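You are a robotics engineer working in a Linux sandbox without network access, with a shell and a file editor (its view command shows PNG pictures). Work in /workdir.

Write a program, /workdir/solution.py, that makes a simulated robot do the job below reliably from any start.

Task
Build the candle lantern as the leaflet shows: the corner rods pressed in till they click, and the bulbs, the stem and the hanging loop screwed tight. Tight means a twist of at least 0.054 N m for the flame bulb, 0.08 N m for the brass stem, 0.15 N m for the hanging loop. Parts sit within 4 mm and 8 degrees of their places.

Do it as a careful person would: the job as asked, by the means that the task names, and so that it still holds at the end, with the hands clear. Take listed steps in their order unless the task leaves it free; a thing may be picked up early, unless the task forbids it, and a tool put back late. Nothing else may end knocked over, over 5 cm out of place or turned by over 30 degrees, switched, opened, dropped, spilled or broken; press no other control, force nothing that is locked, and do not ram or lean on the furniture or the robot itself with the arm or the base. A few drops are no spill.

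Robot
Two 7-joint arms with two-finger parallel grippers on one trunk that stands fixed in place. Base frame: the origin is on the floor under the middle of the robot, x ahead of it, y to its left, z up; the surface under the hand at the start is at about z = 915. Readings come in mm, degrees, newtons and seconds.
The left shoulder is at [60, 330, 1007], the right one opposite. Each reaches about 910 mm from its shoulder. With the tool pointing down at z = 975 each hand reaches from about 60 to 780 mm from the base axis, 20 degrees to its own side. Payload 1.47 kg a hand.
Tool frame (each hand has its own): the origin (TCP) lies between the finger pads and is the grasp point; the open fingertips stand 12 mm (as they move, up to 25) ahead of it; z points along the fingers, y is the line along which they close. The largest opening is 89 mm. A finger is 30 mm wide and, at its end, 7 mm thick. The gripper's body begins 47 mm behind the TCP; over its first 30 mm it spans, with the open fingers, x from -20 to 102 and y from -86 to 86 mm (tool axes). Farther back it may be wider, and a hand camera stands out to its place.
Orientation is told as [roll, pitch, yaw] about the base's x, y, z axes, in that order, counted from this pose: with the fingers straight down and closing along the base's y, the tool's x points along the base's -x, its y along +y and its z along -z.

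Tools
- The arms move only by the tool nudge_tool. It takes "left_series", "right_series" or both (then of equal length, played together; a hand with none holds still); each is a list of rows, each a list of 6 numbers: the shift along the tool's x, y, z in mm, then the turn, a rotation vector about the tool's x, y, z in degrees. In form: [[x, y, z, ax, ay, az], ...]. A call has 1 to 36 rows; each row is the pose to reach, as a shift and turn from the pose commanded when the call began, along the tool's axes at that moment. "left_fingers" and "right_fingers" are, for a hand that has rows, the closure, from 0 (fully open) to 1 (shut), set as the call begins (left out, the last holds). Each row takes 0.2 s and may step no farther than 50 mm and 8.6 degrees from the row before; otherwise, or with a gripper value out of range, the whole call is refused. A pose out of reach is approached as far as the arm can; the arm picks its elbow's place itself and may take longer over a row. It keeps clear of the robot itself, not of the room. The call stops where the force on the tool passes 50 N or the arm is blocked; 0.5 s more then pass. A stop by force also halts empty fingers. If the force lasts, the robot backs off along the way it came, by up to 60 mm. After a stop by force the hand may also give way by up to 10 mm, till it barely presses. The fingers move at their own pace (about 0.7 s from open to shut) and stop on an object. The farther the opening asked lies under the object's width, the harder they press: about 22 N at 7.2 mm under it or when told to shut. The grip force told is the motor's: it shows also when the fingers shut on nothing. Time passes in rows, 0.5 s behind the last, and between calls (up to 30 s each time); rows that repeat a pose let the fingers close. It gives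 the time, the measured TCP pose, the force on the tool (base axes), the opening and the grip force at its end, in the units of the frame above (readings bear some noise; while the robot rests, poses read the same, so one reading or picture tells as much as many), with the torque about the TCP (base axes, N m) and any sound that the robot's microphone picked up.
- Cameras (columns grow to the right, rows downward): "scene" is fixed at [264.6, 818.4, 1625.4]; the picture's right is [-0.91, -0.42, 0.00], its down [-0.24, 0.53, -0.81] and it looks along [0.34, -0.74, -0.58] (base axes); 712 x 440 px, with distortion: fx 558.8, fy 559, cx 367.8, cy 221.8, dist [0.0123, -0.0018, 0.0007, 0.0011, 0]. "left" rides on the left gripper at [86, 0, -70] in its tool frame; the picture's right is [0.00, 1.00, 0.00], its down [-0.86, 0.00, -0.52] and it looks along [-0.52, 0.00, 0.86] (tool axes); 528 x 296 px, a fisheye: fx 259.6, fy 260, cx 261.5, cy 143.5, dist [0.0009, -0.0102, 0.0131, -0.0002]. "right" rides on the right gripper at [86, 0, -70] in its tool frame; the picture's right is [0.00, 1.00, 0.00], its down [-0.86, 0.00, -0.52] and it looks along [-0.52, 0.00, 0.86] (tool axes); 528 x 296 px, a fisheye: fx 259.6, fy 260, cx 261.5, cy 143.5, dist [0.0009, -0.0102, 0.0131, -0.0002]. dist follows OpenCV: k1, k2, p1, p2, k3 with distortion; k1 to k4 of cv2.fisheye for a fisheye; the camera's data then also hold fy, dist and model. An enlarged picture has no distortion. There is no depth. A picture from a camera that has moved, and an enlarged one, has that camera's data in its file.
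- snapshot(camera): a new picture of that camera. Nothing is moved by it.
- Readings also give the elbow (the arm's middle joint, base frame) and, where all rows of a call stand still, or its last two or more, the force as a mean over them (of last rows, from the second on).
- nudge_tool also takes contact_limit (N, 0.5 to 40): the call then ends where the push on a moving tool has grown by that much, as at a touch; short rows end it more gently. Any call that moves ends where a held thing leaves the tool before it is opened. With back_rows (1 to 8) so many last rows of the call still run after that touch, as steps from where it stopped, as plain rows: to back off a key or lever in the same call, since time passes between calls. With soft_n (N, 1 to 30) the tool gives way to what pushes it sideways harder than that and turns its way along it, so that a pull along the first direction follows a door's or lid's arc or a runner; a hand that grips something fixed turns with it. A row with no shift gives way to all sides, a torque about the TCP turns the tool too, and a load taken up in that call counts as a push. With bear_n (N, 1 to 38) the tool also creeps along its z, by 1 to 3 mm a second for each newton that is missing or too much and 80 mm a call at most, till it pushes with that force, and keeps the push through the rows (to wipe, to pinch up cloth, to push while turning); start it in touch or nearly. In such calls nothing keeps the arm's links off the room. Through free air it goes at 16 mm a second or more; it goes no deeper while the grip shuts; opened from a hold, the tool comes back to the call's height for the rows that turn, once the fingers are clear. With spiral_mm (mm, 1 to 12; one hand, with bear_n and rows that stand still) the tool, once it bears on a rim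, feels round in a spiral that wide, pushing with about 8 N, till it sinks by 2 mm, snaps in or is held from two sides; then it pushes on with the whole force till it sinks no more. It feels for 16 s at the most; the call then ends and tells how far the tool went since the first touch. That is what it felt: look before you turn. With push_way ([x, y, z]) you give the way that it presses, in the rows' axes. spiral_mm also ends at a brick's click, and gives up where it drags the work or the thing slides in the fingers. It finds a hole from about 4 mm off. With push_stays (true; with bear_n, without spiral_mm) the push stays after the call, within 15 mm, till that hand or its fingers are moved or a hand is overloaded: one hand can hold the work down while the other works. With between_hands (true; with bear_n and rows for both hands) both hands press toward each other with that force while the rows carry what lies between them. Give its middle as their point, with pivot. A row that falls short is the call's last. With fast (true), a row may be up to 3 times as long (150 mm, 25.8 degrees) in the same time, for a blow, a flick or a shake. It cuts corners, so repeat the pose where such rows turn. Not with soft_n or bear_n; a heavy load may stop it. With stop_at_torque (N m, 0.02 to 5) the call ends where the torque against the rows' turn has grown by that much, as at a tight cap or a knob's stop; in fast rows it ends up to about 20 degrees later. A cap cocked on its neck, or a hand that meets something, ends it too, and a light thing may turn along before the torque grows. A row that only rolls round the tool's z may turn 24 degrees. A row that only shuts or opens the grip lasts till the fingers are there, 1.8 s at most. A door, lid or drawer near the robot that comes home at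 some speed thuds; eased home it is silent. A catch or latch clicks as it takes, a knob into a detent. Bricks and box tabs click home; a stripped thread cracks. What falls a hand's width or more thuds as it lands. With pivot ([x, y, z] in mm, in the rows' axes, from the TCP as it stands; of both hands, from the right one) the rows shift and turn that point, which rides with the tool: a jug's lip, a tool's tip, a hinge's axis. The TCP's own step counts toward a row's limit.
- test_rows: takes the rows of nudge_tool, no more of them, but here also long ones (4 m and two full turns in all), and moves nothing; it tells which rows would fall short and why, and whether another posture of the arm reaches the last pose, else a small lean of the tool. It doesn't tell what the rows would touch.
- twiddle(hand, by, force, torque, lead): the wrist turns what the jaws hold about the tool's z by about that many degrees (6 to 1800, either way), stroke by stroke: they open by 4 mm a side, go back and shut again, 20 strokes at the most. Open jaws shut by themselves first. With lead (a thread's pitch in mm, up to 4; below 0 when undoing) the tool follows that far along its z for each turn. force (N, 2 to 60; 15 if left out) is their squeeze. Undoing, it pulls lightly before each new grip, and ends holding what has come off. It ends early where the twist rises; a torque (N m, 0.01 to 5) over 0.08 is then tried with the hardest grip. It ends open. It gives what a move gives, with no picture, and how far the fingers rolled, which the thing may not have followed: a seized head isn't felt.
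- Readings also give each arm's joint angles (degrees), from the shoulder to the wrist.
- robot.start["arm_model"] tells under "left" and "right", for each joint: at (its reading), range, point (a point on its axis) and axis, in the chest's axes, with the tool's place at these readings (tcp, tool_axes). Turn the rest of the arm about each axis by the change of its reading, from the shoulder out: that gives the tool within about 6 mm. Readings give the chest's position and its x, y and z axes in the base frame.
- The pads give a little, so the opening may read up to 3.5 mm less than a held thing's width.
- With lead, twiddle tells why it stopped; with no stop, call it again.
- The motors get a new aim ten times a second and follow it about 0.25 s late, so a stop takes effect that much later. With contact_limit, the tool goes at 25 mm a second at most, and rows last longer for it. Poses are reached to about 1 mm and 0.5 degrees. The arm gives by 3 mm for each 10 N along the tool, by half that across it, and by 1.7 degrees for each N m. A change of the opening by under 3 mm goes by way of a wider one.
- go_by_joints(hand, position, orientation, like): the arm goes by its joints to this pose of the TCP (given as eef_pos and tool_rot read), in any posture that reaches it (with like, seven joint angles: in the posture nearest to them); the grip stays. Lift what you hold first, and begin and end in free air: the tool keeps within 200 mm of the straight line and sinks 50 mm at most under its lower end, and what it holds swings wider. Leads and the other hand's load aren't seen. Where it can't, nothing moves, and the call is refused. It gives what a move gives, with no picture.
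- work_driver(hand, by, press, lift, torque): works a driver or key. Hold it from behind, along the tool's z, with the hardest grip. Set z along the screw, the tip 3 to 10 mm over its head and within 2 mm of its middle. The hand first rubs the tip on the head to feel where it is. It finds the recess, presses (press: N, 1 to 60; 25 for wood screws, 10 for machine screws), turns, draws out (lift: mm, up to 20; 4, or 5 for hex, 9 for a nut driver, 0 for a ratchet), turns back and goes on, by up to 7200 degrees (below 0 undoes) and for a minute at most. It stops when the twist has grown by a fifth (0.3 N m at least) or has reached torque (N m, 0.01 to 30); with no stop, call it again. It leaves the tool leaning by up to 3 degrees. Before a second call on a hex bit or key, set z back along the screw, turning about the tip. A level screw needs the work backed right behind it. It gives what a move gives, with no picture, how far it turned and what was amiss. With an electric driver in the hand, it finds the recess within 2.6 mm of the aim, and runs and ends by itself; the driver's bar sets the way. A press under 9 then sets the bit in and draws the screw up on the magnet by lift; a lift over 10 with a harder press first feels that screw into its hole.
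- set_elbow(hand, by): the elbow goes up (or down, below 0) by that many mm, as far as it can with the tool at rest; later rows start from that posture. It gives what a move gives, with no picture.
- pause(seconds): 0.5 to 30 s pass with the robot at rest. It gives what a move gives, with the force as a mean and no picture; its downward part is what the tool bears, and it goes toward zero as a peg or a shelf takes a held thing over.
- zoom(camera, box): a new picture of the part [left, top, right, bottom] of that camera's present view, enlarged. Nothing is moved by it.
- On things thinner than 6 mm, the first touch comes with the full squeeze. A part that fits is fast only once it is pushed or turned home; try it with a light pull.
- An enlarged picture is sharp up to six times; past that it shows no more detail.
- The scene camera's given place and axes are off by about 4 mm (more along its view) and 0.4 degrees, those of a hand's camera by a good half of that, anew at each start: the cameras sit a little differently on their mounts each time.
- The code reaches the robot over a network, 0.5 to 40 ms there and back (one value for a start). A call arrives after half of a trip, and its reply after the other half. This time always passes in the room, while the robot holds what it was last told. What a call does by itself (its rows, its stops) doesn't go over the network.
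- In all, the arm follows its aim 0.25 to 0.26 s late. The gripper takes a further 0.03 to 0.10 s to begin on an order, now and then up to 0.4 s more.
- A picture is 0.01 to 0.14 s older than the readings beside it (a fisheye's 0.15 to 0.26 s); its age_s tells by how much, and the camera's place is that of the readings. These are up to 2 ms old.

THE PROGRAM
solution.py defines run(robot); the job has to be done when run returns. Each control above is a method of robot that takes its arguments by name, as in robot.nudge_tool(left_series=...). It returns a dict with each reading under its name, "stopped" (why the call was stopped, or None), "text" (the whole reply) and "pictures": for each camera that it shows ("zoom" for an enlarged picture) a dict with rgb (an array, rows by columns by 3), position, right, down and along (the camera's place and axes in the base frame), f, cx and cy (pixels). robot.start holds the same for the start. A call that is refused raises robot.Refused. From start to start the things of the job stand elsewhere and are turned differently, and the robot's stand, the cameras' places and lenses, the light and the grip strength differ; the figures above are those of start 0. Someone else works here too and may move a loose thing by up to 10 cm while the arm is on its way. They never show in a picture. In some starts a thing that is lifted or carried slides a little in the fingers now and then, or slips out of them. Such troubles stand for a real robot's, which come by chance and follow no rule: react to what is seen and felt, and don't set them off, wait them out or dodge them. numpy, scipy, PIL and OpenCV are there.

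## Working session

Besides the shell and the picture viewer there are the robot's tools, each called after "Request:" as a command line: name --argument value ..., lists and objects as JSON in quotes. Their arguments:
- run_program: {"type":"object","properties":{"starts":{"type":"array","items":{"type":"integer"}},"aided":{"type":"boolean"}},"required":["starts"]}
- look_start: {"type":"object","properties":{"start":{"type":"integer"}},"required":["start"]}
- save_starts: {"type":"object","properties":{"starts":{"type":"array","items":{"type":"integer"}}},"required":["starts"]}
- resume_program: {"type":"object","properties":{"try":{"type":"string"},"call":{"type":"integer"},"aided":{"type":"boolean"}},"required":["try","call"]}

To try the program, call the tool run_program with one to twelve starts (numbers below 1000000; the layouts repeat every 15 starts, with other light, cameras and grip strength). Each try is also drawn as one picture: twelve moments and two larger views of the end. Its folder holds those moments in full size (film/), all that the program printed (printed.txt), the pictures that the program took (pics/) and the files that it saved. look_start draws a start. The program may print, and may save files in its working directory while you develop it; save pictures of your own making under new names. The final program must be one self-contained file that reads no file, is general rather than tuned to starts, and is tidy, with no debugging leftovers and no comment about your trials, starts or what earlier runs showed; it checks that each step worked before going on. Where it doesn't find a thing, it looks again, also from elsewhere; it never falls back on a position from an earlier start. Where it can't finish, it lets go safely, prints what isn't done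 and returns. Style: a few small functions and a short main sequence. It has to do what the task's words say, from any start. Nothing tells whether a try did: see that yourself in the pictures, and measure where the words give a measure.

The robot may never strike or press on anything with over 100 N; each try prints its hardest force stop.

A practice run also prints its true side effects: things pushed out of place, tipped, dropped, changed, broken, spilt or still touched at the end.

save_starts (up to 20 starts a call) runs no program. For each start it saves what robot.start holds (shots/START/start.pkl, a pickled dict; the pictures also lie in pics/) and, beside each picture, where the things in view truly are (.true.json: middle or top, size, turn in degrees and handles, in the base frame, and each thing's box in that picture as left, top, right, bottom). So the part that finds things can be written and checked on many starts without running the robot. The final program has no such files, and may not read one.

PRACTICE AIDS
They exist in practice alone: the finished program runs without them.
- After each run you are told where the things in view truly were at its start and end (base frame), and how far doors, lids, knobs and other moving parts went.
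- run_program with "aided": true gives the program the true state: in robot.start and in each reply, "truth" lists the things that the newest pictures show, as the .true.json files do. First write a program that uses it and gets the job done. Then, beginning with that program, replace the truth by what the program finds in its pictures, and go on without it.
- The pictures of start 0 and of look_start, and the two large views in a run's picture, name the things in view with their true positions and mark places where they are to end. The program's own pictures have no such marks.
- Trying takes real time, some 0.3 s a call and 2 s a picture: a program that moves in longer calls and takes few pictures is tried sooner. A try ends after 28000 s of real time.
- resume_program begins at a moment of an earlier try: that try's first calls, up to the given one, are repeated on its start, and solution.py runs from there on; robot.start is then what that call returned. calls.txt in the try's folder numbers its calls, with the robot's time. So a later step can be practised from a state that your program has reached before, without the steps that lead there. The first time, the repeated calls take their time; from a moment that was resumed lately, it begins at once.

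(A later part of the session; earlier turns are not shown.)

View /workdir/v/a.png

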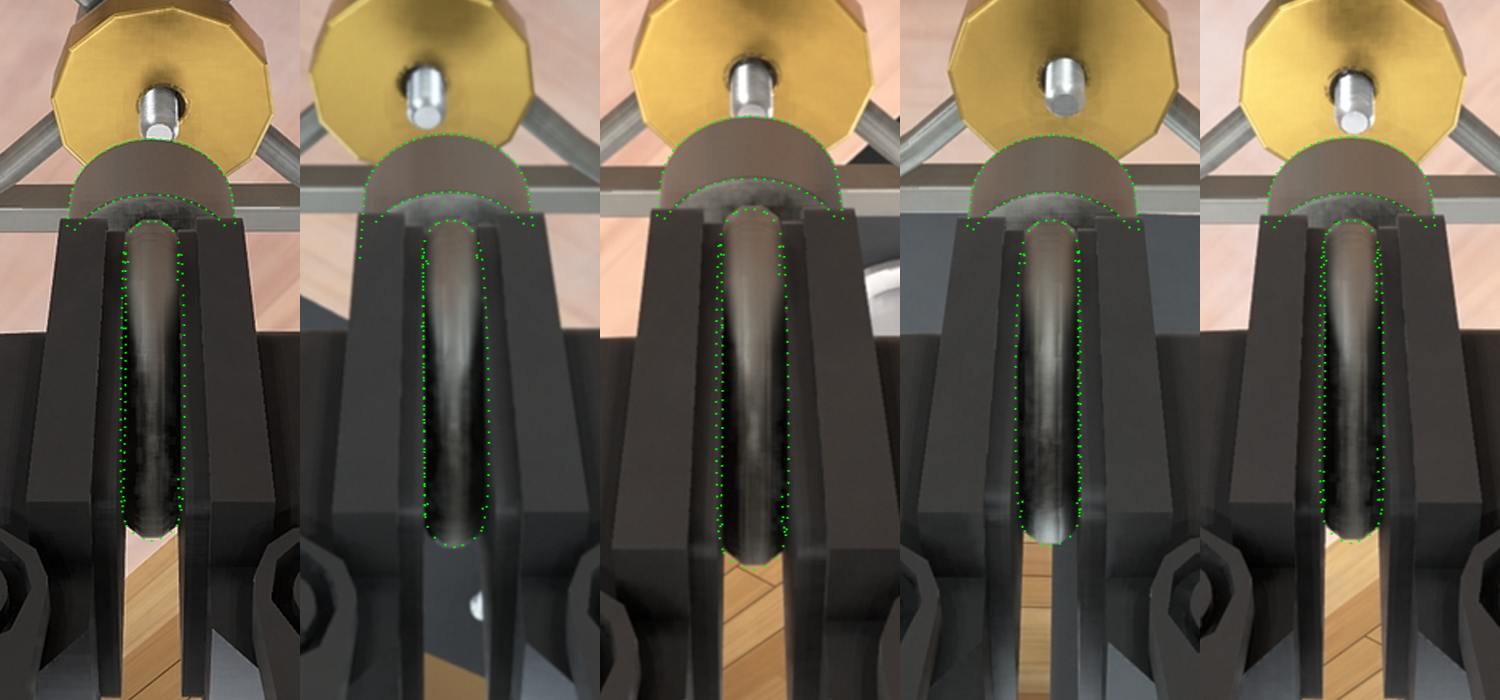

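```bash
cd /workdir; ls; wc -l src/*.py; cat src/a_head.py src/b_shapes.py
```

```text
__pycache__
bt.py
build.py
bulbs.pkl
bulbs.py
cA.npy
cB.npy
calA.npy
calB.npy
dbg.py
dev.py
exp
fin.py
fin2.py
fin3.py
fk.py
fs.py
gs.py
js.py
loads.py
loads2.py
local.py
local2.py
lt.py
m1.txt
m2.py
m2.txt
m3.py
meas.py
ml.pkl
ml.py
mock.py
mont.py
p66.py
pics
pk.py
runs
shots
solution.py
src
src_020
src_024
src_026
src_old
start0
sv.py
t.py
tb.py
truth.py
tune.py
v
x1.py
xb.py
xl.py
zst.py
   63 src/a_head.py
  159 src/b_shapes.py
  226 src/c_vision.py
  186 src/d_room.py
  170 src/e_hand.py
  159 src/f_find.py
  301 src/h_pick.py
  368 src/i_steps.py
 1632 total
"""Builds the candle lantern of the leaflet with two arms. Lengths are in mm, angles in degrees, poses 4 x 4 matrices."""
import functools
import itertools
import re
from dataclasses import dataclass

import cv2
import numpy as np
from scipy import ndimage
from scipy.spatial.transform import Rotation

inv, norm = np.linalg.inv, np.linalg.norm
UP = np.array([0.0, 0.0, 1.0])
TABLE = 915.0


# ---------------------------------------------------------------- poses

def frame(origin=(0, 0, 0), turn=(0, 0, 0)):
    """The pose with this origin and this rotation vector."""
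    pose = np.eye(4)
    pose[:3, :3] = Rotation.from_rotvec(turn, degrees=True).as_matrix()
    pose[:3, 3] = origin
    return pose


def shift(x=0.0, y=0.0, z=0.0):
    return frame((x, y, z))


def spin(x=0.0, y=0.0, z=0.0):
    return frame(turn=(x, y, z))


def twist(pose):
    """The six numbers of a pose: its origin and its rotation vector."""
    return np.r_[pose[:3, 3], Rotation.from_matrix(pose[:3, :3]).as_rotvec(degrees=True)]


def carry(pose, points):
    return np.asarray(points, float) @ pose[:3, :3].T + pose[:3, 3]


def unit(vectors):
    return vectors / np.maximum(norm(vectors, axis=-1, keepdims=True), 1e-9)


def bearing(vector):
    return np.degrees(np.arctan2(vector[1], vector[0]))


def wrap(angle, period=360.0):
    return (angle + period / 2) % period - period / 2


def lean(pose):
    """The angle between a pose's z and the vertical."""
    return np.degrees(np.arccos(np.clip(pose[2, 2], -1, 1)))


def moved(pose, step, pivot):
    """The pose after a shift and a turn (six numbers, base axes) about a point."""
    return frame(pivot + step[:3], step[3:]) @ shift(*-pivot) @ pose


# ---------------------------------------------------------------- shapes

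PALE, GREY, YELLOW, TAN = range(4)


class Solid:
    """A closed (radius, height) profile swept round z: as a circle, or as a rectangle with these half sides."""
    GRAIN = 4

    def __init__(self, profile, colour, place=np.eye(4), sides=None):
        self.profile, self.colour, self.place, self.sides = np.array(profile, float), colour, place, sides
        angles = np.radians(np.arange(0, 360, 10))
        ring = np.array([(1, 1), (-1, 1), (-1, -1), (1, -1)]) * sides if sides else np.c_[np.cos(angles), np.sin(angles)]
        radius, height = self.profile.T
        corner = np.dstack([radius[:, None, None] * ring, np.repeat(height[:, None], len(ring), 1)])
        corner = carry(place, corner)
        above, beside = np.roll(corner, -1, 0), np.roll(corner, -1, 1)
        across = np.c_[np.roll(ring, -1, 0) - ring, np.zeros(len(ring))] @ place[:3, :3].T
        normal = unit(np.cross(across, above - corner))
        real = np.maximum(radius, np.roll(radius, -1)) > 0
        self.edges = np.concatenate([np.stack([corner, beside, normal, np.roll(normal, 1, 0)], 2)[radius > 0],
                                     np.stack([corner, above, normal, np.roll(normal, 1, 1)], 2)[real]]).reshape(-1, 4, 3)
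        self.faces = np.stack([corner, beside, above, np.roll(above, -1, 1), normal], 2)[real].reshape(-1, 5, 3)
        self.floor = height.min()
        section = np.zeros((int(np.ptp(height) * self.GRAIN) + 5, int(radius.max() * self.GRAIN) + 3), np.uint8)
        cv2.fillPoly(section, [np.rint((self.profile - (0, self.floor)) * self.GRAIN + (0, 2)).astype(np.int32)], 1)
        self.section = cv2.erode(section, np.ones((5, 5), np.uint8)) > 0

    def at(self, pose):
        return Solid(self.profile, self.colour, pose @ self.place, self.sides)

    def holds(self, points):
        x, y, z = np.moveaxis(carry(inv(self.place), points), -1, 0)
        radius = np.maximum(abs(x) / self.sides[0], abs(y) / self.sides[1]) if self.sides else np.sqrt(x * x + y * y)
        rows, columns = self.section.shape
        return self.section[np.clip((z - self.floor) * self.GRAIN + 2.5, 0, rows - 1).astype(int),
                            np.minimum(radius * self.GRAIN + 0.5, columns - 1).astype(int)]


class Shape:
    """A thing made of solids. It looks the same after a turn of `period` about its z (0: after any turn)."""

    def __init__(self, name, solids, period=0):
        self.name, self.solids, self.period = name, solids, period
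        self.edges = np.concatenate([solid.edges for solid in solids])
        self.sharp = (self.edges[:, 2] * self.edges[:, 3]).sum(1) < 0.75
        self.low, self.high = self.edges[:, 0].min(0), self.edges[:, 0].max(0)
        self.middle, self.radius = (self.low + self.high) / 2, norm(self.high - self.low) / 2
        faces = np.concatenate([solid.faces for solid in solids])
        area = norm(np.cross(faces[:, 3] - faces[:, 0], faces[:, 2] - faces[:, 1]), axis=1) / 2
        count = int(np.clip(area.sum() / 25, 150, 1500))
        pick = np.searchsorted(np.cumsum(area), (np.arange(count) + 0.5) * area.sum() / count)
        u, v = (np.arange(count)[:, None] * (0.7549, 0.5698) % 1).T[..., None]
        a, b, c, d, self.normals = faces[pick].transpose(1, 0, 2)
        self.skin = (a * (1 - u) + b * u) * (1 - v) + (c * (1 - u) + d * u) * v
        self.cloud = np.concatenate([self.skin, self.edges[::3, 0]])
        self.colours = np.concatenate([[solid.colour] * len(solid.faces) for solid in solids])[pick]

    def hides(self, points, eye):
        """Which points (own frame) this shape hides from the eye."""
        rays = unit(eye - points)
        with np.errstate(divide="ignore", invalid="ignore"):
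            walls = np.array([(self.low - points) / rays, (self.high - points) / rays])
        near, far = np.maximum(np.nanmax(walls.min(0), 1), 0.8), np.nanmin(walls.max(0), 1)
        hidden, meets = np.zeros(len(points), bool), far > near
        if meets.any():
            steps = np.linspace(0, 1, int(np.clip((far - near)[meets].max() / 1.5, 4, 48)))
            depth = near[meets, None] + (far - near)[meets, None] * steps
            samples = points[meets, None] + rays[meets, None] * depth[..., None]
            hidden[meets] = np.any([solid.holds(samples).any(1) for solid in self.solids], 0)
        return hidden

    def outline(self, pose, eye, count):
        """Points on the edges that the eye sees, with the edges' directions (base frame)."""
        eye = carry(inv(pose), eye)
        start, end, left, right = self.edges.transpose(1, 0, 2)
        sight = unit(eye - start)
        front = np.array([(left * sight).sum(1) > 0, (right * sight).sum(1) > 0])
        shown = (front[0] != front[1]) | (self.sharp & front.any(0))
        start, along = start[shown], (end - start)[shown]
        lengths = norm(np.cross(along, sight[shown]), axis=1) + 1e-6
        marks = (np.arange(count) + 0.5) * lengths.sum() / count
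        pick = np.searchsorted(np.cumsum(lengths), marks)
        points = start[pick] + along[pick] * (1 - (np.cumsum(lengths)[pick] - marks) / lengths[pick])[:, None]
        seen = ~self.hides(points, eye)
        return carry(pose, points[seen]), unit(along[pick][seen]) @ pose[:3, :3].T

    def face(self, eye, count):
        """Points on the surface that the eye sees, with their colour classes (own frame)."""
        pick = np.flatnonzero((self.normals * unit(eye - self.skin)).sum(1) > 0.4)
        pick = pick[::max(1, len(pick) // count)]
        pick = pick[~self.hides(self.skin[pick], eye)]
        return self.skin[pick], self.colours[pick]


def tube(outer, bottom, top, inner=0.0):
    return [(inner, bottom), (outer, bottom), (outer, top), (inner, top)]


def turned(*outline):
    return [(0, outline[0][1]), *outline, (0, outline[-1][1])]


def block(low, high, colour=GREY, place=np.eye(4)):
    middle, half = np.add(low, high) / 2, np.subtract(high, low) / 2
    size = half[:2].min()
    return Solid(tube(size, low[2], high[2]), colour, place @ shift(*middle[:2]), tuple(half[:2] / size))


def wire(start, end, radius, colour):
    along = np.subtract(end, start, dtype=float)
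    turn = unit(np.cross(UP, along)) * np.degrees(np.arccos(unit(along)[2]))
    return Solid(tube(radius, 0, norm(along)), colour, frame(start, turn))


def fourfold(*solids):
    return [solid.at(spin(z=90 * k)) for k in range(4) for solid in solids]


SQUARE = (1, 1)
CORNERS = [spin(z=90 * k) @ shift(66, 66) for k in range(4)]
SOCKETS = [spin(z=90 * k) @ shift(46) for k in range(4)]
ROD_HOLES = [shift(0, 100 - 50 * k, 7.5) for k in range(5)]
ARCH = [(9, 9, 50), (28, 28, 46), (46, 46, 36), (57, 57, 23), (59, 59, 12)]

BASE = Shape("base", [
    Solid(tube(75.9, 2, 9.3), GREY, sides=SQUARE), Solid(tube(69.5, 8, 15.8, 62.6), GREY, sides=SQUARE),
    Solid(turned((6, 8), (6, 51.4), (4, 56)), GREY, sides=SQUARE), Solid(turned((3.9, 55), (3.9, 69.5), (2.7, 71)), GREY),
    *fourfold(Solid(tube(9.45, 8, 31, 5.3), GREY, CORNERS[0]))], 90)
SPACER = Shape("spacer", [Solid(tube(14.95, 0, 22, 9.1), YELLOW)])
CROSS = Shape("cross", [
    Solid(tube(12.8, 0, 28.1, 6.4), YELLOW, sides=SQUARE),
    *fourfold(Solid(tube(14.65, 13.1, 15.1), YELLOW, SOCKETS[0]), Solid(tube(7.75, 15, 60.2, 5.75), GREY, SOCKETS[0]),
              wire((12, 0, 11.8), (34, 0, 5.5), 2.7, YELLOW))], 90)
SLEEVE = Shape("sleeve", [Solid(tube(10.95, 0, 44, 8.5), PALE)])
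BULB = Shape("bulb", [
    Solid(turned((2.5, 0), (4.8, 1.9), (4.8, 11.5)), GREY),
    Solid(turned((7.25, 10.6), (10.2, 15.5), (11.5, 21), (11.95, 28), (11.35, 34), (9.1, 42), (5.2, 51), (1.5, 57.9)), PALE)])
ROD = Shape("rod", [
    Solid(turned((3, 0), (4.45, 1.9), (4.45, 17)), GREY), Solid(tube(5.9, 16, 151), GREY),
    Solid(turned((3.95, 150), (3.95, 157), (1.1, 163)), YELLOW)])
STEM = Shape("stem", [
    Solid(turned((6.4, 0), (6.9, 0.6), (6.9, 142.1), (3.5, 144.6)), YELLOW), Solid(turned((2.9, 143), (2.9, 182.4), (2, 184)), GREY)])
TOP = Shape("top frame", [
    Solid(tube(70, 1.7, 10.7, 62.2), GREY, sides=SQUARE), Solid(tube(13.95, 40.5, 60.2, 3.6), GREY),
    *fourfold(Solid(tube(9.45, 0, 14, 4.45), GREY, CORNERS[0]), *[wire(a, b, 3, GREY) for a, b in zip(ARCH, ARCH[1:])])], 90)
ROSETTE = Shape("rosette", [Solid(tube(17.4, 0, 8, 3.6), YELLOW)])
LOOP = Shape("loop", [
    Solid(turned((10.9, 0), (10.9, 12.3), (5, 16)), GREY),
    Solid([(13.85 + 3.1 * np.cos(a), 3.1 * np.sin(a)) for a in np.radians(np.arange(0, 360, 30))], GREY, frame((0, 0, 31.1), (90, 0, 0)))], 180)
ROD_RACK = Shape("rod rack", [block((-32, -130, 0), (32, 130, 38), TAN)], 180)
FULL_RACK = Shape("full rod rack", [*ROD_RACK.solids, *[solid.at(hole) for part, hole in zip([ROD] * 4 + [STEM], ROD_HOLES)
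                                                        for solid in part.solids]], 360)
BULB_RACK = Shape("bulb rack", [block((-27, -98, 0), (27, 98, 19), TAN), *[Solid(tube(6.3, 19, 19.5), GREY, shift(0, 75 - 50 * k)) for k in range(4)]], 180)
LEAFLET = Shape("leaflet", [block((0, -210, 0), (4, 210, 300), PALE, shift(z=3) @ spin(y=28))], 360)
LEAFLET_STAND = Shape("leaflet's stand", [block((0, -215, 0), (230, 215, 25))])
FENCE = Shape("far end of the table, with the kitchen things", [block((280, 0, 0), (900, 60, 230))])
```

```bash
cd /workdir; cat src/c_vision.py
```

```text
# ---------------------------------------------------------------- seeing

def softstep(value, width):
    return np.clip(0.5 + value / width, 0, 1)


class Picture:
    """An enlarged picture, taken from a pose. `blockers` are the (shape, pose) pairs that stand in its view."""

    def __init__(self, data, pose, blockers=()):
        self.pose, self.blockers = pose, list(blockers)
        self.focal, self.centre = data["f"], np.array([data["cx"], data["cy"]]) - 0.3
        self.image = cv2.GaussianBlur(np.asarray(data["rgb"], np.float32), (0, 0), 0.9)
        self.cache = {}

    @property
    def eye(self):
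        return self.pose[:3, 3]

    def project(self, points):
        local = (points - self.eye) @ self.pose[:3, :3]
        return local[..., :2] / np.maximum(local[..., 2:], 1.0) * self.focal + self.centre

    def grain(self, point):
        """Millimetres per pixel at a point."""
        return max((point - self.eye) @ self.pose[:3, 2], 1.0) / self.focal

    def frames(self, pixels, margin=3):
        return ((pixels > margin) & (pixels < np.array(self.image.shape[1::-1]) - 1 - margin)).all(-1)

    def shows(self, points, others=()):
        shown = self.frames(self.project(points))
        for shape, pose in [*self.blockers, *others]:
            if shown.any():
                shown[shown] = ~shape.hides(carry(inv(pose), points[shown]), carry(inv(pose), self.eye))
        return shown

    def normals(self, points, directions):
        along = unit(self.project(points + 0.1 * directions) - self.project(points))
        return np.c_[-along[:, 1], along[:, 0]]

    def edge_maps(self, scale):
        """For eight directions, how clearly (0 to 255) an edge runs near each pixel of the picture shrunk by `scale`."""
        if scale not in self.cache:
            small = cv2.resize(self.image, None, fx=1 / scale, fy=1 / scale, interpolation=cv2.INTER_AREA)
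            dx, dy = cv2.Scharr(small, -1, 1, 0) / 32, cv2.Scharr(small, -1, 0, 1) / 32
            slope = np.array([norm(dx * np.cos(a) + dy * np.sin(a), axis=2) for a in np.radians(np.arange(8) * 22.5)])
            slope = np.maximum(slope - np.roll(slope, 4, 0) - 1.5, 0)
            self.cache[scale] = (255 * slope / (slope + 5)).astype(np.uint8)
        return self.cache[scale]

    def colour_maps(self):
        """How pale, grey, yellow and tan (0 to 255) each pixel is beside the table's pinkish wood."""
        if "colours" not in self.cache:
            red, green, blue = np.log(cv2.GaussianBlur(self.image, (0, 0), 1) + 10).transpose(2, 0, 1)
            pink, gold = red - green, green - blue
            wood = (gold < 0.3) & (green > np.percentile(green, 35))
            wood &= pink >= np.percentile(pink[wood], 40)
            gold -= np.median(gold[wood])
            yellow, tan = softstep(gold - 0.2, 0.1), softstep(gold - 0.08, 0.08)
            tint, light = np.median(pink[wood]), green - np.median(green[wood])
            plain = softstep(tint - min(0.055, 0.4 * tint) - pink, 0.04)
            pale, grey = plain * softstep(light + 0.45, 0.2), np.maximum(plain * softstep(0.1 - light, 0.1), softstep(-0.35 - light, 0.2))
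            self.cache["colours"] = (255 * np.array([pale * (1 - yellow), grey * (1 - yellow), yellow, tan])).astype(np.uint8)
        return self.cache["colours"]

    def nearest_edges(self, pixels, normals, span):
        """The distance along each normal to the clearest edge within `span` pixels, and its strength."""
        steps = np.arange(-span - 2, span + 3.0)
        grid = (pixels[:, None] + normals[:, None] * steps[:, None]).astype(np.float32)
        side = np.c_[normals[:, 1], -normals[:, 0]][:, None].astype(np.float32)
        strip = sum(cv2.remap(self.image, grid + k * side, None, cv2.INTER_CUBIC, borderMode=cv2.BORDER_REPLICATE) for k in (-1.5, 0, 1.5)) / 3
        slope = norm(strip[:, 2:] - strip[:, :-2], axis=2) / 2
        before, here, after = slope[:, :-2], slope[:, 1:-1], slope[:, 2:]
        peaks = np.where((here >= before) & (here > after), here, 0)
        best = np.arange(len(pixels)), np.argmax(peaks / (peaks + 10) * np.exp(-(steps[2:-2] / (span + 1)) ** 2), 1)
        bend = np.minimum(before[best] - 2 * here[best] + after[best], -1e-6)
        return steps[2:-2][best[1]] + np.clip((before[best] - after[best]) / (2 * bend), -0.5, 0.5), peaks[best]


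def sample(maps, layers, picture, points, offsets, scale=1):
    """The mean (0 to 1) of the maps under the points for each offset of the points, and the share of them in the picture."""
    turn = picture.pose[:3, :3].astype(np.float32)
    x, y, z = np.moveaxis((points - picture.eye).astype(np.float32) @ turn + (offsets.astype(np.float32) @ turn)[:, None], -1, 0)
    zoom = picture.focal / scale / np.maximum(z, 1)
    column, row = ((c * zoom + (middle + 0.5) / scale).astype(int) for c, middle in zip((x, y), picture.centre.astype(np.float32)))
    inside = (column > 0) & (row > 0) & (column < maps.shape[2]) & (row < maps.shape[1])
    values = maps[layers, row * inside, column * inside] * inside
    return values.sum(1) / 255 / np.maximum(inside.sum(1), 1), inside.mean(1)


@functools.cache
def sketch(shape, direction):
    """A shape's edge points with their directions and its face points with their colours, as seen from afar."""
    eye = shape.middle + 450 * unit(np.array(direction))
    return shape.outline(np.eye(4), eye, 70 + int(shape.radius)), shape.face(eye, 14 + int(shape.radius / 4))


def edge_score(picture, points, directions, offsets, step):
    """How clearly the picture shows these edges at each offset (NaN where they are out of view)."""
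    if len(points) < 9:
        return np.full(len(offsets), np.nan)
    scale = int(np.clip(0.7 * step / picture.grain(points.mean(0)), 1, 8))
    layers = np.rint(bearing(picture.normals(points, directions).T) / 22.5).astype(int) % 8
    value, share = sample(picture.edge_maps(scale), layers, picture, points, offsets, scale)
    return np.where(share > 0.5, value, np.nan)


def likeness(shape, pose, picture, offsets, step):
    """How well colours and edges show the shape at the pose plus each offset (NaN where it is out of view)."""
    scores = np.full(len(offsets), np.nan)
    live = picture.frames(picture.project(carry(pose, shape.middle) + offsets), -40)
    (points, directions), (face, colours) = sketch(shape, tuple(np.rint(8 * unit(carry(inv(pose), picture.eye) - shape.middle))))
    if live.any() and len(face):
        weight, share = sample(picture.colour_maps(), colours, picture, carry(pose, face), offsets[live])
        scores[live] = np.where(share > 0.6, 0, np.nan)
        likely = (share > 0.6) & (weight > 0.25)
        live[live] = likely
        if live.any():
            edges = edge_score(picture, carry(pose, points), directions @ pose[:3, :3].T, offsets[live], step)
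            scores[live] = edges * np.minimum(0.4 + weight[likely], 1)
    return scores


def scan(shape, stances, pictures, area, step=2.5, others=()):
    """Places on the table where the pictures together show the shape in one of the stances: (score, pose), best first."""
    xs, ys = (np.arange(low, high, step) for low, high in area)
    grid = np.stack([*np.meshgrid(xs, ys, indexing="ij"), np.zeros((len(xs), len(ys)))], -1)
    size = int(130 / step)
    best, which = np.zeros(grid.shape[:2]), np.zeros(grid.shape[:2], int)
    sparse, middle = max(1, int(8 / step)), carry(stances[0], shape.middle)[2]
    probes = grid[::sparse, ::sparse] + (0, 0, TABLE + middle)
    open_to = [np.kron(picture.shows(probes.reshape(-1, 3), others).reshape(probes.shape[:2]), np.ones((sparse, sparse), bool))[:len(xs), :len(ys)]
               for picture in pictures]
    for number, stance in enumerate(stances):
        total, views = np.zeros_like(best), np.zeros_like(best)
        for picture, seen in zip(pictures, open_to):
            scores = np.full_like(best, np.nan)
            for i, j in itertools.product(range(0, len(xs), size), range(0, len(ys), size)):
                cell = grid[i:i + size, j:j + size]
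                if not seen[i:i + size, j:j + size].any():
                    continue
                centre = cell.mean((0, 1))
                scores[i:i + size, j:j + size] = likeness(shape, shift(*centre[:2], TABLE) @ stance, picture,
                                                          (cell - centre).reshape(-1, 3), step).reshape(cell.shape[:2])
            seen = seen & np.isfinite(scores)
            scores = np.nan_to_num(scores)
            total += seen * (0.15 * scores + 0.85 * ndimage.maximum_filter(scores, 2 * int(5 / step) + 1))
            views += seen
        total /= views + 0.2
        which[total > best] = number
        best = np.maximum(best, total)
    peaks = np.argwhere((best == ndimage.maximum_filter(best, int(20 / step) | 1)) & (best > 0.15))
    found = [(best[i, j], shift(xs[i], ys[j], TABLE) @ stances[which[i, j]]) for i, j in peaks]
    return sorted(found, key=lambda item: -item[0])


def snap(shape, poses, picture, axes, reach, step, others=()):
    """Of the poses, shifted along the axes within `reach`, the one that the picture shows best."""
    marks = np.arange(-reach, reach + 0.01, step)
    offsets = np.array(list(itertools.product(marks, repeat=len(axes)))) @ np.asarray(axes, float)
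    scores = np.zeros((len(poses), len(offsets)))
    for number, pose in enumerate(poses):
        points, directions = shape.outline(pose, picture.eye, 70 + int(shape.radius))
        shown = picture.shows(points, others)
        scores[number] = np.nan_to_num(edge_score(picture, points[shown], directions[shown], offsets, step))
    number, best = np.unravel_index(np.argmax(scores - 1e-4 * norm(offsets, axis=1)), scores.shape)
    return shift(*offsets[best]) @ poses[number]


def match(shape, pose, picture, span, others=()):
    """The shape's visible edge points, their normals in the picture, and the misses and strengths of the edges found there."""
    points, directions = shape.outline(pose, picture.eye, 250 + int(5 * shape.radius))
    shown = picture.shows(points, others)
    points, normals = points[shown], picture.normals(points[shown], directions[shown])
    if not len(points):
        return points, normals, np.zeros(0), np.zeros(0)
    pixels = int(np.clip(np.ceil(span / picture.grain(points.mean(0))), 2, 16))
    return points, normals, *picture.nearest_edges(picture.project(points), normals, pixels)


def fit(shape, pose, pictures, freedom, axes=np.eye(3), pivot=None, others=(), spans=(2.5, 1.6, 1.0, 0.7, 0.5), swell=0.0):
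    """Lays the shape's edges onto the pictures' edges. `freedom` is how far the pose may be off along and about the axes,
    and `swell` by what share the shape may seem larger or smaller. Gives the pose and the share of the edges that are confirmed."""
    pivot = carry(pose, shape.middle) if pivot is None else pivot
    basis = np.kron(np.eye(2), axes) * freedom
    first, state, share = pose, np.zeros(6), 0.0
    for span in spans:
        rows, misses, weights, grains = [], [], [], []
        for picture in pictures:
            points, normals, miss, strength = match(shape, pose, picture, span, others)
            slope = np.stack([((picture.project(points + 0.1 * e) - picture.project(points)) * normals).sum(1) * 10 for e in np.eye(3)], 1)
            rows.append(np.c_[np.c_[slope, np.radians(np.cross(points - pivot, slope))] @ basis, swell * ((points - pivot) * slope).sum(1)])
            misses.append(miss)
            weights.append(softstep(strength - 3, 3))
            grains.append(np.full(len(miss), picture.grain(pivot)))
        rows, misses, weights, grains = map(np.concatenate, (rows, misses, weights, grains))
        if len(rows) < 20:
            return first, 0.0
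        change, scatter = np.zeros(7), np.maximum(0.3 * span / grains, 0.5)
        for _ in range(6):
            trust = 0.1 * weights / (scatter ** 2 + (misses - rows @ change) ** 2)
            change = np.linalg.solve(rows.T * trust @ rows + np.eye(7), rows.T * trust @ misses - np.r_[state, 0])
        state += change[:6]
        pose = moved(first, basis @ state, pivot)
        share = np.mean(weights * (abs(misses - rows @ change) < np.maximum(0.35 / grains, 1.0)))
    return pose, share


ON_TABLE, FREE = (10, 10, 0, 0, 0, 10), (10, 10, 10, 3, 3, 10)


def turns(shape, pose, within, step):
    """The pose turned about the vertical through its middle, as far as that shows on the shape."""
    period = shape.period if lean(pose) < 30 else 360
    within = min(within, period / 2)
    return [moved(pose, np.array([0, 0, 0, 0, 0, angle]), carry(pose, shape.middle))
            for angle in (np.arange(-within, within + 0.01, step) if period else [0])]


def pin_down(shape, pose, picture, reach=10.0, others=()):
    """The exact pose of a thing that is about at this pose and at this height."""
    pose = snap(shape, turns(shape, pose, 8 + 200 / shape.radius, 150 / shape.radius), picture, np.eye(3)[:2], reach, 1.0, others)
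    return fit(shape, pose, [picture], ON_TABLE, others=others)
```

```bash
cd /workdir; cat src/h_pick.py
```

```text
# ---------------------------------------------------------------- taking and placing

@dataclass
class Grasp:
    """How a part is held: its width, the height on it where the pads close, how far the fingertips reach past that,
    the lowest height that they may reach, and the room to each side of the open fingers."""
    width: float
    waist: float
    depth: float
    floor: float = 2.0
    room: float = 8.0


GRASPS = {BASE: Grasp(12, 40, 14), SPACER: Grasp(29, 15, 10), CROSS: Grasp(26, 25, 7, 18, 4.5), SLEEVE: Grasp(22, 32, 12),
          BULB: Grasp(23.5, 26, 9), ROD: Grasp(12, 116, 16), STEM: Grasp(14, 132, 10), TOP: Grasp(28, 57, 4, 53),
          ROSETTE: Grasp(35, 5, 4, 1.0), LOOP: Grasp(6, 33, 11, room=10)}
SHALLOW = 10.0
PECKS = [[(0, 0), *[(radius * np.cos(angle), radius * np.sin(angle)) for angle in np.radians(angles)], (0, 0)]
         for radius, angles in ((1.7, (0, 180, 60, 240, 120, 300)), (1.7, (90, 270, 30, 210, 150, 330)), (3.1, range(0, 360, 30)))]


def grasp_pose(thing, heading, tilt):
    """The tool pose that holds a thing; heading and tilt are counted in the thing's own frame."""
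    def kept_above(floor, pose):
        return shift(z=max(floor - carry(pose, [(-15.5, 0, tip), (15.5, 0, tip)])[:, 2].min(), 0)) @ pose

    grasp, tip = GRASPS[thing.shape], fingertip(GRASPS[thing.shape].width)
    pose = aimed((0, 0, grasp.waist), heading, tilt)
    pose = kept_above(grasp.floor, pose @ shift(np.clip(24 * (thing.pose @ pose)[2, 0], -8, 8), 0, grasp.depth - tip))
    return kept_above(carry(thing.pose, thing.shape.cloud)[:, 2].min() + min(grasp.floor, 2), thing.pose @ pose)


def ways_to_hold(thing):
    """The headings and tilts in which the fingers may close on a thing."""
    if not thing.lying:
        return itertools.product(range(0, 360, thing.shape.period or 15), (0, 6, -6, 12, -12, 20, -20, 28, -28, 36, -36, 45))
    upward = bearing(thing.pose[2, :2])
    return [(upward + turn, sign * tilt) for turn, sign in ((0, -1), (180, 1)) for tilt in (40, 50, 60, 75, 90)]


def ease(hand, pose, opening, lift, relief, own=None):
    """How comfortably a hand works at a pose: mostly the gap that it keeps. Below zero it is at its limit, and at -1 it cannot.
    The fingertips may come close to what the `own` relief shows."""
    slack = min(hand.slack(shift(z=lift) @ pose), hand.slack(pose), norm(hand.wrist(pose) - hand.shoulder) - hand.FOLDED)
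    winding = hand.bearings(pose)[2]
    if slack < 0 or abs(winding) > 155 or pose[2, 2] > 0.1:
        return -1.0
    points = hand.bulk(pose, opening)
    ahead = carry(inv(pose), points)[:, 2] > fingertip(opening) - 30
    gap = min(relief.gap(points), 16) if own is None else min(relief.gap(points), own.gap(points[~ahead]) + 4, 16)
    return min(gap, slack / 7 - 1) if gap < 0 or slack < 7 else 2 + gap + min(slack, 40) / 20 - abs(winding) / 100


def best_seating(hand, shape, grip, seats, lift, reliefs):
    """The handiest tool pose that puts a held shape on one of the seats, in any turn that fits: (ease, pose, seat's number)."""
    goals = [(seat @ spin(z=turn) @ inv(grip), number) for number, seat in enumerate(seats) for turn in range(0, 360, shape.period or 15)]
    return max(((ease(hand, goal, GRASPS[shape].width + 10, lift, *reliefs), goal, number) for goal, number in goals), key=lambda item: item[0])


def plan(bench, things, seats, lift, host=None, obstacles=None):
    """The best way to take one of the things to one of the seats: (merit, hand, thing, heading, tilt). Lying things go first."""
    options, placing = [(-1.0, None, None, 0, 0)], {}
    for thing in things:
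        grasp, others = GRASPS[thing.shape], obstacles or bench.besides(thing)
        at_pick = Relief(others), Relief([thing])
        at_seat = Relief([other for other in others if other is not host]), Relief([host] if host else [])
        for hand, (heading, tilt) in itertools.product(bench.hands, ways_to_hold(thing)):
            pose, way = grasp_pose(thing, heading, tilt), (hand, tilt, thing.lying)
            taking = ease(hand, pose, grasp.width + 2 * grasp.room, 45, *at_pick)
            if taking > 0 and way not in placing:
                placing[way] = best_seating(hand, thing.shape, inv(pose) @ thing.pose, seats, lift, at_seat)[0]
            if taking > 0 and placing[way] > 0:
                merit = 40 - 100 / (2 + taking) - 60 / (2 + placing[way]) - abs(tilt) / 6 - 2 * bool(tilt)
                failures = sum(norm(twist(inv(pose) @ failed)[3:]) < 40 for failed in thing.failed_grasps)
                options.append((max(merit, 0.1) * 0.7 ** failures, hand, thing, heading, tilt))
    return max(options, key=lambda option: option[0] + 25 * bool(option[2] and option[2].lying))


def locate(hand, thing, reach=12.0):
    """Measures a loose thing's pose anew from where the hand is."""
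    others = [other for other in hand.bench.besides(thing) if norm(other.middle - thing.middle) < 250]
    picture = hand.look(thing.middle, thing.shape.radius + reach + 5)
    tipping = 1.5 if thing.shape in (ROD, STEM) else 0
    pose, _ = pin_down(thing.shape, thing.pose, picture, reach, others)
    pose, share = fit(thing.shape, pose, [picture], (3, 3, 0.7 * thing.lying, tipping, tipping, 3), others=others)
    log("locate", thing.shape.name, pose, round(share, 2), pose[:2, 3] - thing.pose[:2, 3], show=(picture, [(thing.shape, pose)]))  #DBG
    if share < 0.45:
        raise Trouble(f"the {thing.shape.name} is not where it was", thing)
    thing.pose = pose


def close_on(hand, thing, goal):
    """Lowers the open fingers to the goal and shuts them; tells whether they hold the thing. For a flat one they feel for the table."""
    grasp = GRASPS[thing.shape]
    past, gentleness = (6, 3) if grasp.floor < 2 else (0, 5)
    above = hand.descend(shift(z=-past) @ goal, force=gentleness, stride=gentleness) - past
    log(" at grasp", round(above, 1), hand.read("ft_force"))  #DBG
    if above > 4.5:
        return False
    hand.settle(shift(z=above + 2.5 if past else max(above - 0.5, 0)) @ goal, 2)
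    hand.grip(max(grasp.width - 10, 0))
    return abs(hand.opening - grasp.width) < 4 and hand.read("grip_force") > 10


def take(bench, things, seats, lift, host=None):
    """Looks at one of the loose things from close by, grips it so that it can go to one of the seats, and lifts it. Gives the hand."""
    merit, hand, thing, heading, tilt = plan(bench, things, seats, lift, host)
    log("plan", things[0].shape.name, round(merit, 1), hand and hand.side, heading, tilt, thing and thing.pose)  #DBG
    if not hand:
        raise Trouble(f"no hand can take the {things[0].shape.name} to its place", things[0])
    grasp = GRASPS[thing.shape]
    opening, planned = grasp.width + 2 * grasp.room, grasp_pose(thing, heading, tilt)
    above = carry(thing.pose, thing.shape.cloud)[:, 2].max() - carry(planned, (0, 0, fingertip(opening)))[2] + 15.5 * abs(planned[2, 0]) + 6
    thing.failed_grasps.append(planned)
    hand.travel(hand.leaned(shift(z=above + 25) @ planned), max(opening, 60))
    locate(hand, thing)
    if not thing.shape.period:
        heading = bearing(thing.pose[:3, :3].T @ planned[:3, :3] @ spin(y=-tilt)[:3, 0])
    goal = grasp_pose(thing, heading, tilt)
    hand.slide(hand.leaned(shift(z=above) @ goal, 4), opening=opening)
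    hand.settle(shift(z=min(above, 45)) @ goal)
    if not close_on(hand, thing, goal):
        log("no grip", hand.opening, hand.read("grip_force"), hand.pose[:3, 3] - goal[:3, 3])  #DBG
        hand.grip(opening)
        raise Trouble(f"the fingers did not close on the {thing.shape.name}")
    grip = inv(hand.pose) @ thing.pose
    log("took", thing.shape.name, hand.side, round(tilt), "o", hand.opening, "g", hand.read("grip_force"), grip[:3, 3])  #DBG
    grip[1, 3] -= carry(grip, (0, 0, grasp.waist))[1]
    hand.load, hand.origin = Thing(thing.shape, grip), thing
    bench.loose.remove(thing)
    thing.failed_grasps.pop()
    hand.lift(45, 12)
    check_load(hand)
    return hand


def holds(hand):
    return hand.read("grip_force") > 5 and hand.opening > GRASPS[hand.load.shape].width - 5


def check_load(hand):
    if not holds(hand):
        raise Trouble(f"the {hand.load.shape.name} slipped out of the fingers")


def measure_load(hand, pictures):
    """Finds how the held thing sits in the fingers now: it may have slid or swung between the pads, and a bulb may have rolled.
    The camera sees the loop edge-on and cannot tell a slide from a shift across, so the loop is taken to slide only."""
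    def attempt(slide, turns, leeway):
        poses = [moved(shift(*slide * axis) @ held, np.r_[0, 0, 0, axes[:, :2] @ turn], waist) for turn in turns]
        pose = snap(shape, poses, pictures[0], [axis, across][:1 + shifts], 4 + leeway / 3, 1)
        return fit(shape, pose, pictures, ((1 + leeway) * shifts, 0.3, 1 + leeway, 2.5 if shape is BULB else 0.7, leeway, 0.5), axes, waist)

    shape, held = hand.load.shape, hand.pose @ hand.load.pose
    axis, waist, shifts = held[:3, 2], carry(held, (0, 0, GRASPS[shape].waist)), shape is not LOOP
    across = unit(np.cross(hand.pose[:3, 1], axis))
    axes = np.c_[across, np.cross(axis, across), axis]
    turns = list(itertools.product(range(-15, 16, 3), range(-12, 13, 3))) if shape is BULB else [(0, swing) for swing in np.arange(-12, 12.1, 1.5)]
    pose, share = attempt(0, [(0, 0)], 1)
    slid = max((attempt(slide, turns, 3) for slide in (0, -8, 8, -16, 16, -24, -32)), key=lambda item: item[1])
    if slid[1] > max(share + 0.04, 0.55):
        log(" slid?", round(share, 2), round(slid[1], 2), np.r_[axes.T @ (carry(pose, (0, 0, GRASPS[shape].waist)) - waist), axes.T @ twist(pose @ inv(held))[3:]])  #DBG
        pose, share = slid
    log("load", shape.name, np.r_[axes.T @ (carry(pose, (0, 0, GRASPS[shape].waist)) - waist), axes.T @ twist(pose @ inv(held))[3:]], round(share, 2), pose, show=(pictures[0], [(shape, pose)]))  #DBG
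    if share > 0.4:
        hand.load.pose = inv(hand.pose) @ pose


def ensemble(host, things):
    """One shape for a host with the parts that sit on it."""
    parts = [solid.at(thing.seat) for thing in things if thing.host is host for solid in thing.shape.solids]
    return Shape(host.shape.name, host.shape.solids + parts, host.shape.period)


def locate_host(hand, host, point, pictures):
    """Measures the pose of the lantern's base or cross anew, so that it is most exact at a point of that host.
    The cross can only turn on the base."""
    lantern, load = hand.bench.lantern, [(hand.load.shape, hand.pose @ hand.load.pose)] if hand.load else []
    sight, others = ensemble(host, lantern), [thing for thing in lantern if host not in (thing, thing.host)] + load
    pose, _ = pin_down(sight, host.pose, pictures[0], 7, others)
    pose, share = fit(sight, pose, pictures, (3, 3, 0, 0, 0, 2), others=others)
    if share < 0.35:
        log("no host", sight.name, pose, round(share, 2), show=(pictures[0], [(sight, pose)], others))  #DBG
        raise Trouble(f"the {host.shape.name} is not where it was", host.root)
    gaps = [norm(solid.edges[:, 0] - point, axis=1).min() for solid in sight.solids]
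    near, others = Shape("seat", [solid for solid, gap in zip(sight.solids, gaps) if gap < min(gaps) + 22]), [(sight, pose), *others]
    exact = snap(near, [pose], pictures[0], np.eye(3)[:2], 3, 0.5, others)
    exact, local = fit(near, exact, pictures[:1], (2, 2, 0, 0, 0, 0), others=others, spans=(1.6, 1.0, 0.7, 0.5))
    log("host", sight.name, pose, round(share, 2), twist(inv(host.pose) @ pose)[[0, 1, 5]], "local", (exact - pose)[:2, 3], round(local, 2), show=(pictures[0], [(near, exact)], others))  #DBG
    pose = exact if local > 0.55 else pose
    host.root.pose = shift(*(pose - host.pose)[:3, 3]) @ host.root.pose
    host.pose = pose


def line_up(hand, host, seats, entry, hover):
    """Carries the held thing over one of the seats on the host and looks at both. Gives the tool pose that seats it, and the seat."""
    bench, shape = hand.bench, hand.load.shape
    reliefs = Relief(bench.besides(host)), Relief([host])
    comfort, goal, number = best_seating(hand, shape, hand.load.pose, [host.pose @ seat for seat in seats], entry + 8, reliefs)
    if comfort <= -1:
        raise Trouble(f"the {shape.name} cannot be brought to its place as it is held")
    turned_seat = inv(host.pose) @ goal @ hand.load.pose
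    hand.travel(hand.leaned(shift(z=entry + hover) @ goal, 4))
    check_load(hand)
    held, mouth = hand.pose @ hand.load.pose, carry(turned_seat, (0, 0, entry))
    pictures = [hand.look(carry(held, shape.middle), shape.radius + 12), hand.look(carry(host.pose, mouth), host.shape.radius * 0.85)]
    if shape in (ROD, STEM):
        pictures.append(hand.look(held[:3, 3], 40))
    measure_load(hand, pictures if shape in (ROD, STEM) else pictures[:1])
    locate_host(hand, host, mouth, pictures[1:] + pictures[:1])
    target = host.pose @ turned_seat
    if not shape.period:
        target = target @ spin(z=bearing((inv(target) @ hand.pose @ hand.load.pose)[:3, 0]))
    return target @ inv(hand.load.pose), seats[number]


def gauge(hand, goal, entry, aside):
    """Rests the held thing on the rim beside its seat, to feel the height from which it has to sink in. Gives the corrected goal.
    What the camera has got wrong lies mostly along its line of sight."""
    rim = shift(*(aside * goal[:3, 1] + entry * UP)) @ goal
    hand.settle(shift(z=8) @ rim)
    hand.descend(shift(z=-9) @ rim, 3, 3)
    above, sight = ((hand.pose - rim) @ hand.load.pose)[2, 3], unit((goal @ (hand.load.pose - hand.camera))[:3, 3])
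    log(" gauge", above, hand.read("ft_force"))  #DBG
    hand.lift(6, 6)
    way = sight[2] * sight + 0.2 * UP
    return shift(*above * way / way[2]) @ goal


def lower(hand, goal, entry, feel):
    """Lowers the held thing toward its seat and presses it home; gives how far short of the seat it stays.
    With `feel` it feels round for the way in where it lands on a rim."""
    def short():
        return ((hand.pose - goal) @ hand.load.pose)[2, 3]

    def press_on():
        while (before := short()) > 1.5 and holds(hand):
            hand.press(12 if entry > SHALLOW else 7, min(int(before / 3) + 5, 36), soft_n=2)
            log(" bear", ((hand.pose - goal) @ hand.load.pose)[:3, 3], hand.read("ft_force"))  #DBG
            if short() > before - 1.5:
                break

    hand.settle(shift(z=entry + 3) @ goal, 5)
    hand.descend(shift(z=-4) @ goal)
    log(" down", ((hand.pose - goal) @ hand.load.pose)[:3, 3], hand.read("ft_force"))  #DBG
    press_on()
    if feel and short() > entry - 5 and holds(hand):
        hand.press(12, 3, spiral_mm=4)
        log(" spiral", ((hand.pose - goal) @ hand.load.pose)[:3, 3], hand.read("ft_force"))  #DBG
        press_on()
    check_load(hand)
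    return short()


def insert(hand, goal, entry, pecks):
    """Puts the held thing on its seat, trying a little to each side where it does not go in; tells whether it did."""
    highest, clicks = 0.0, hand.bench.clicks
    for x, y in pecks:
        log(" peck", x, y) if x or y else None  #DBG
        short = lower(hand, shift(x, y) @ goal, entry, feel=entry > SHALLOW and not (x or y))
        if abs(short) < 2.3 or entry > SHALLOW and (short < np.clip(highest - 3, 3, 5) or hand.bench.clicks > clicks):
            return True
        highest = max(highest, short)
        hand.lift(max(entry - short, 0) + 11, 12)
    return False


def let_go(hand):
    """Opens the fingers and draws the hand back."""
    width, hand.load = GRASPS[hand.load.shape].width, None
    hand.grip(width + 10)
    hand.lift(50)


def set_down(hand, pose):
    """Puts the held thing at a pose on the table, or back into its rack."""
    bench, thing = hand.bench, hand.origin
    comfort, goal, _ = best_seating(hand, thing.shape, hand.load.pose, [pose], 45, [Relief(bench.things)])
    goal = goal if comfort > -1 else pose @ inv(hand.load.pose)
    hand.travel(hand.leaned(shift(z=45) @ goal, 4))
    check_load(hand)
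    if thing.shape in (ROD, STEM) and lean(pose) < 30:
        landed = any(insert(hand, goal, 31, pecks) for pecks in PECKS)
    else:
        hand.settle(shift(z=15) @ goal)
        landed = hand.descend(shift(z=-6) @ goal, np.clip(4 - hand.read("ft_force")[2], 4, 20), 4) < 13
    if not landed:
        raise Trouble(f"the {thing.shape.name} met something where it was to be put down")
    log("set down", thing.shape.name, hand.pose @ hand.load.pose, hand.read("ft_force"))  #DBG
    thing.pose = goal @ hand.load.pose
    bench.loose.append(thing)
    let_go(hand)


def move(bench, thing, site):
    """Moves a loose thing to another place on the table."""
    hand = take(bench, [thing], [site], 45)
    set_down(hand, site)
    locate(hand, thing)
```

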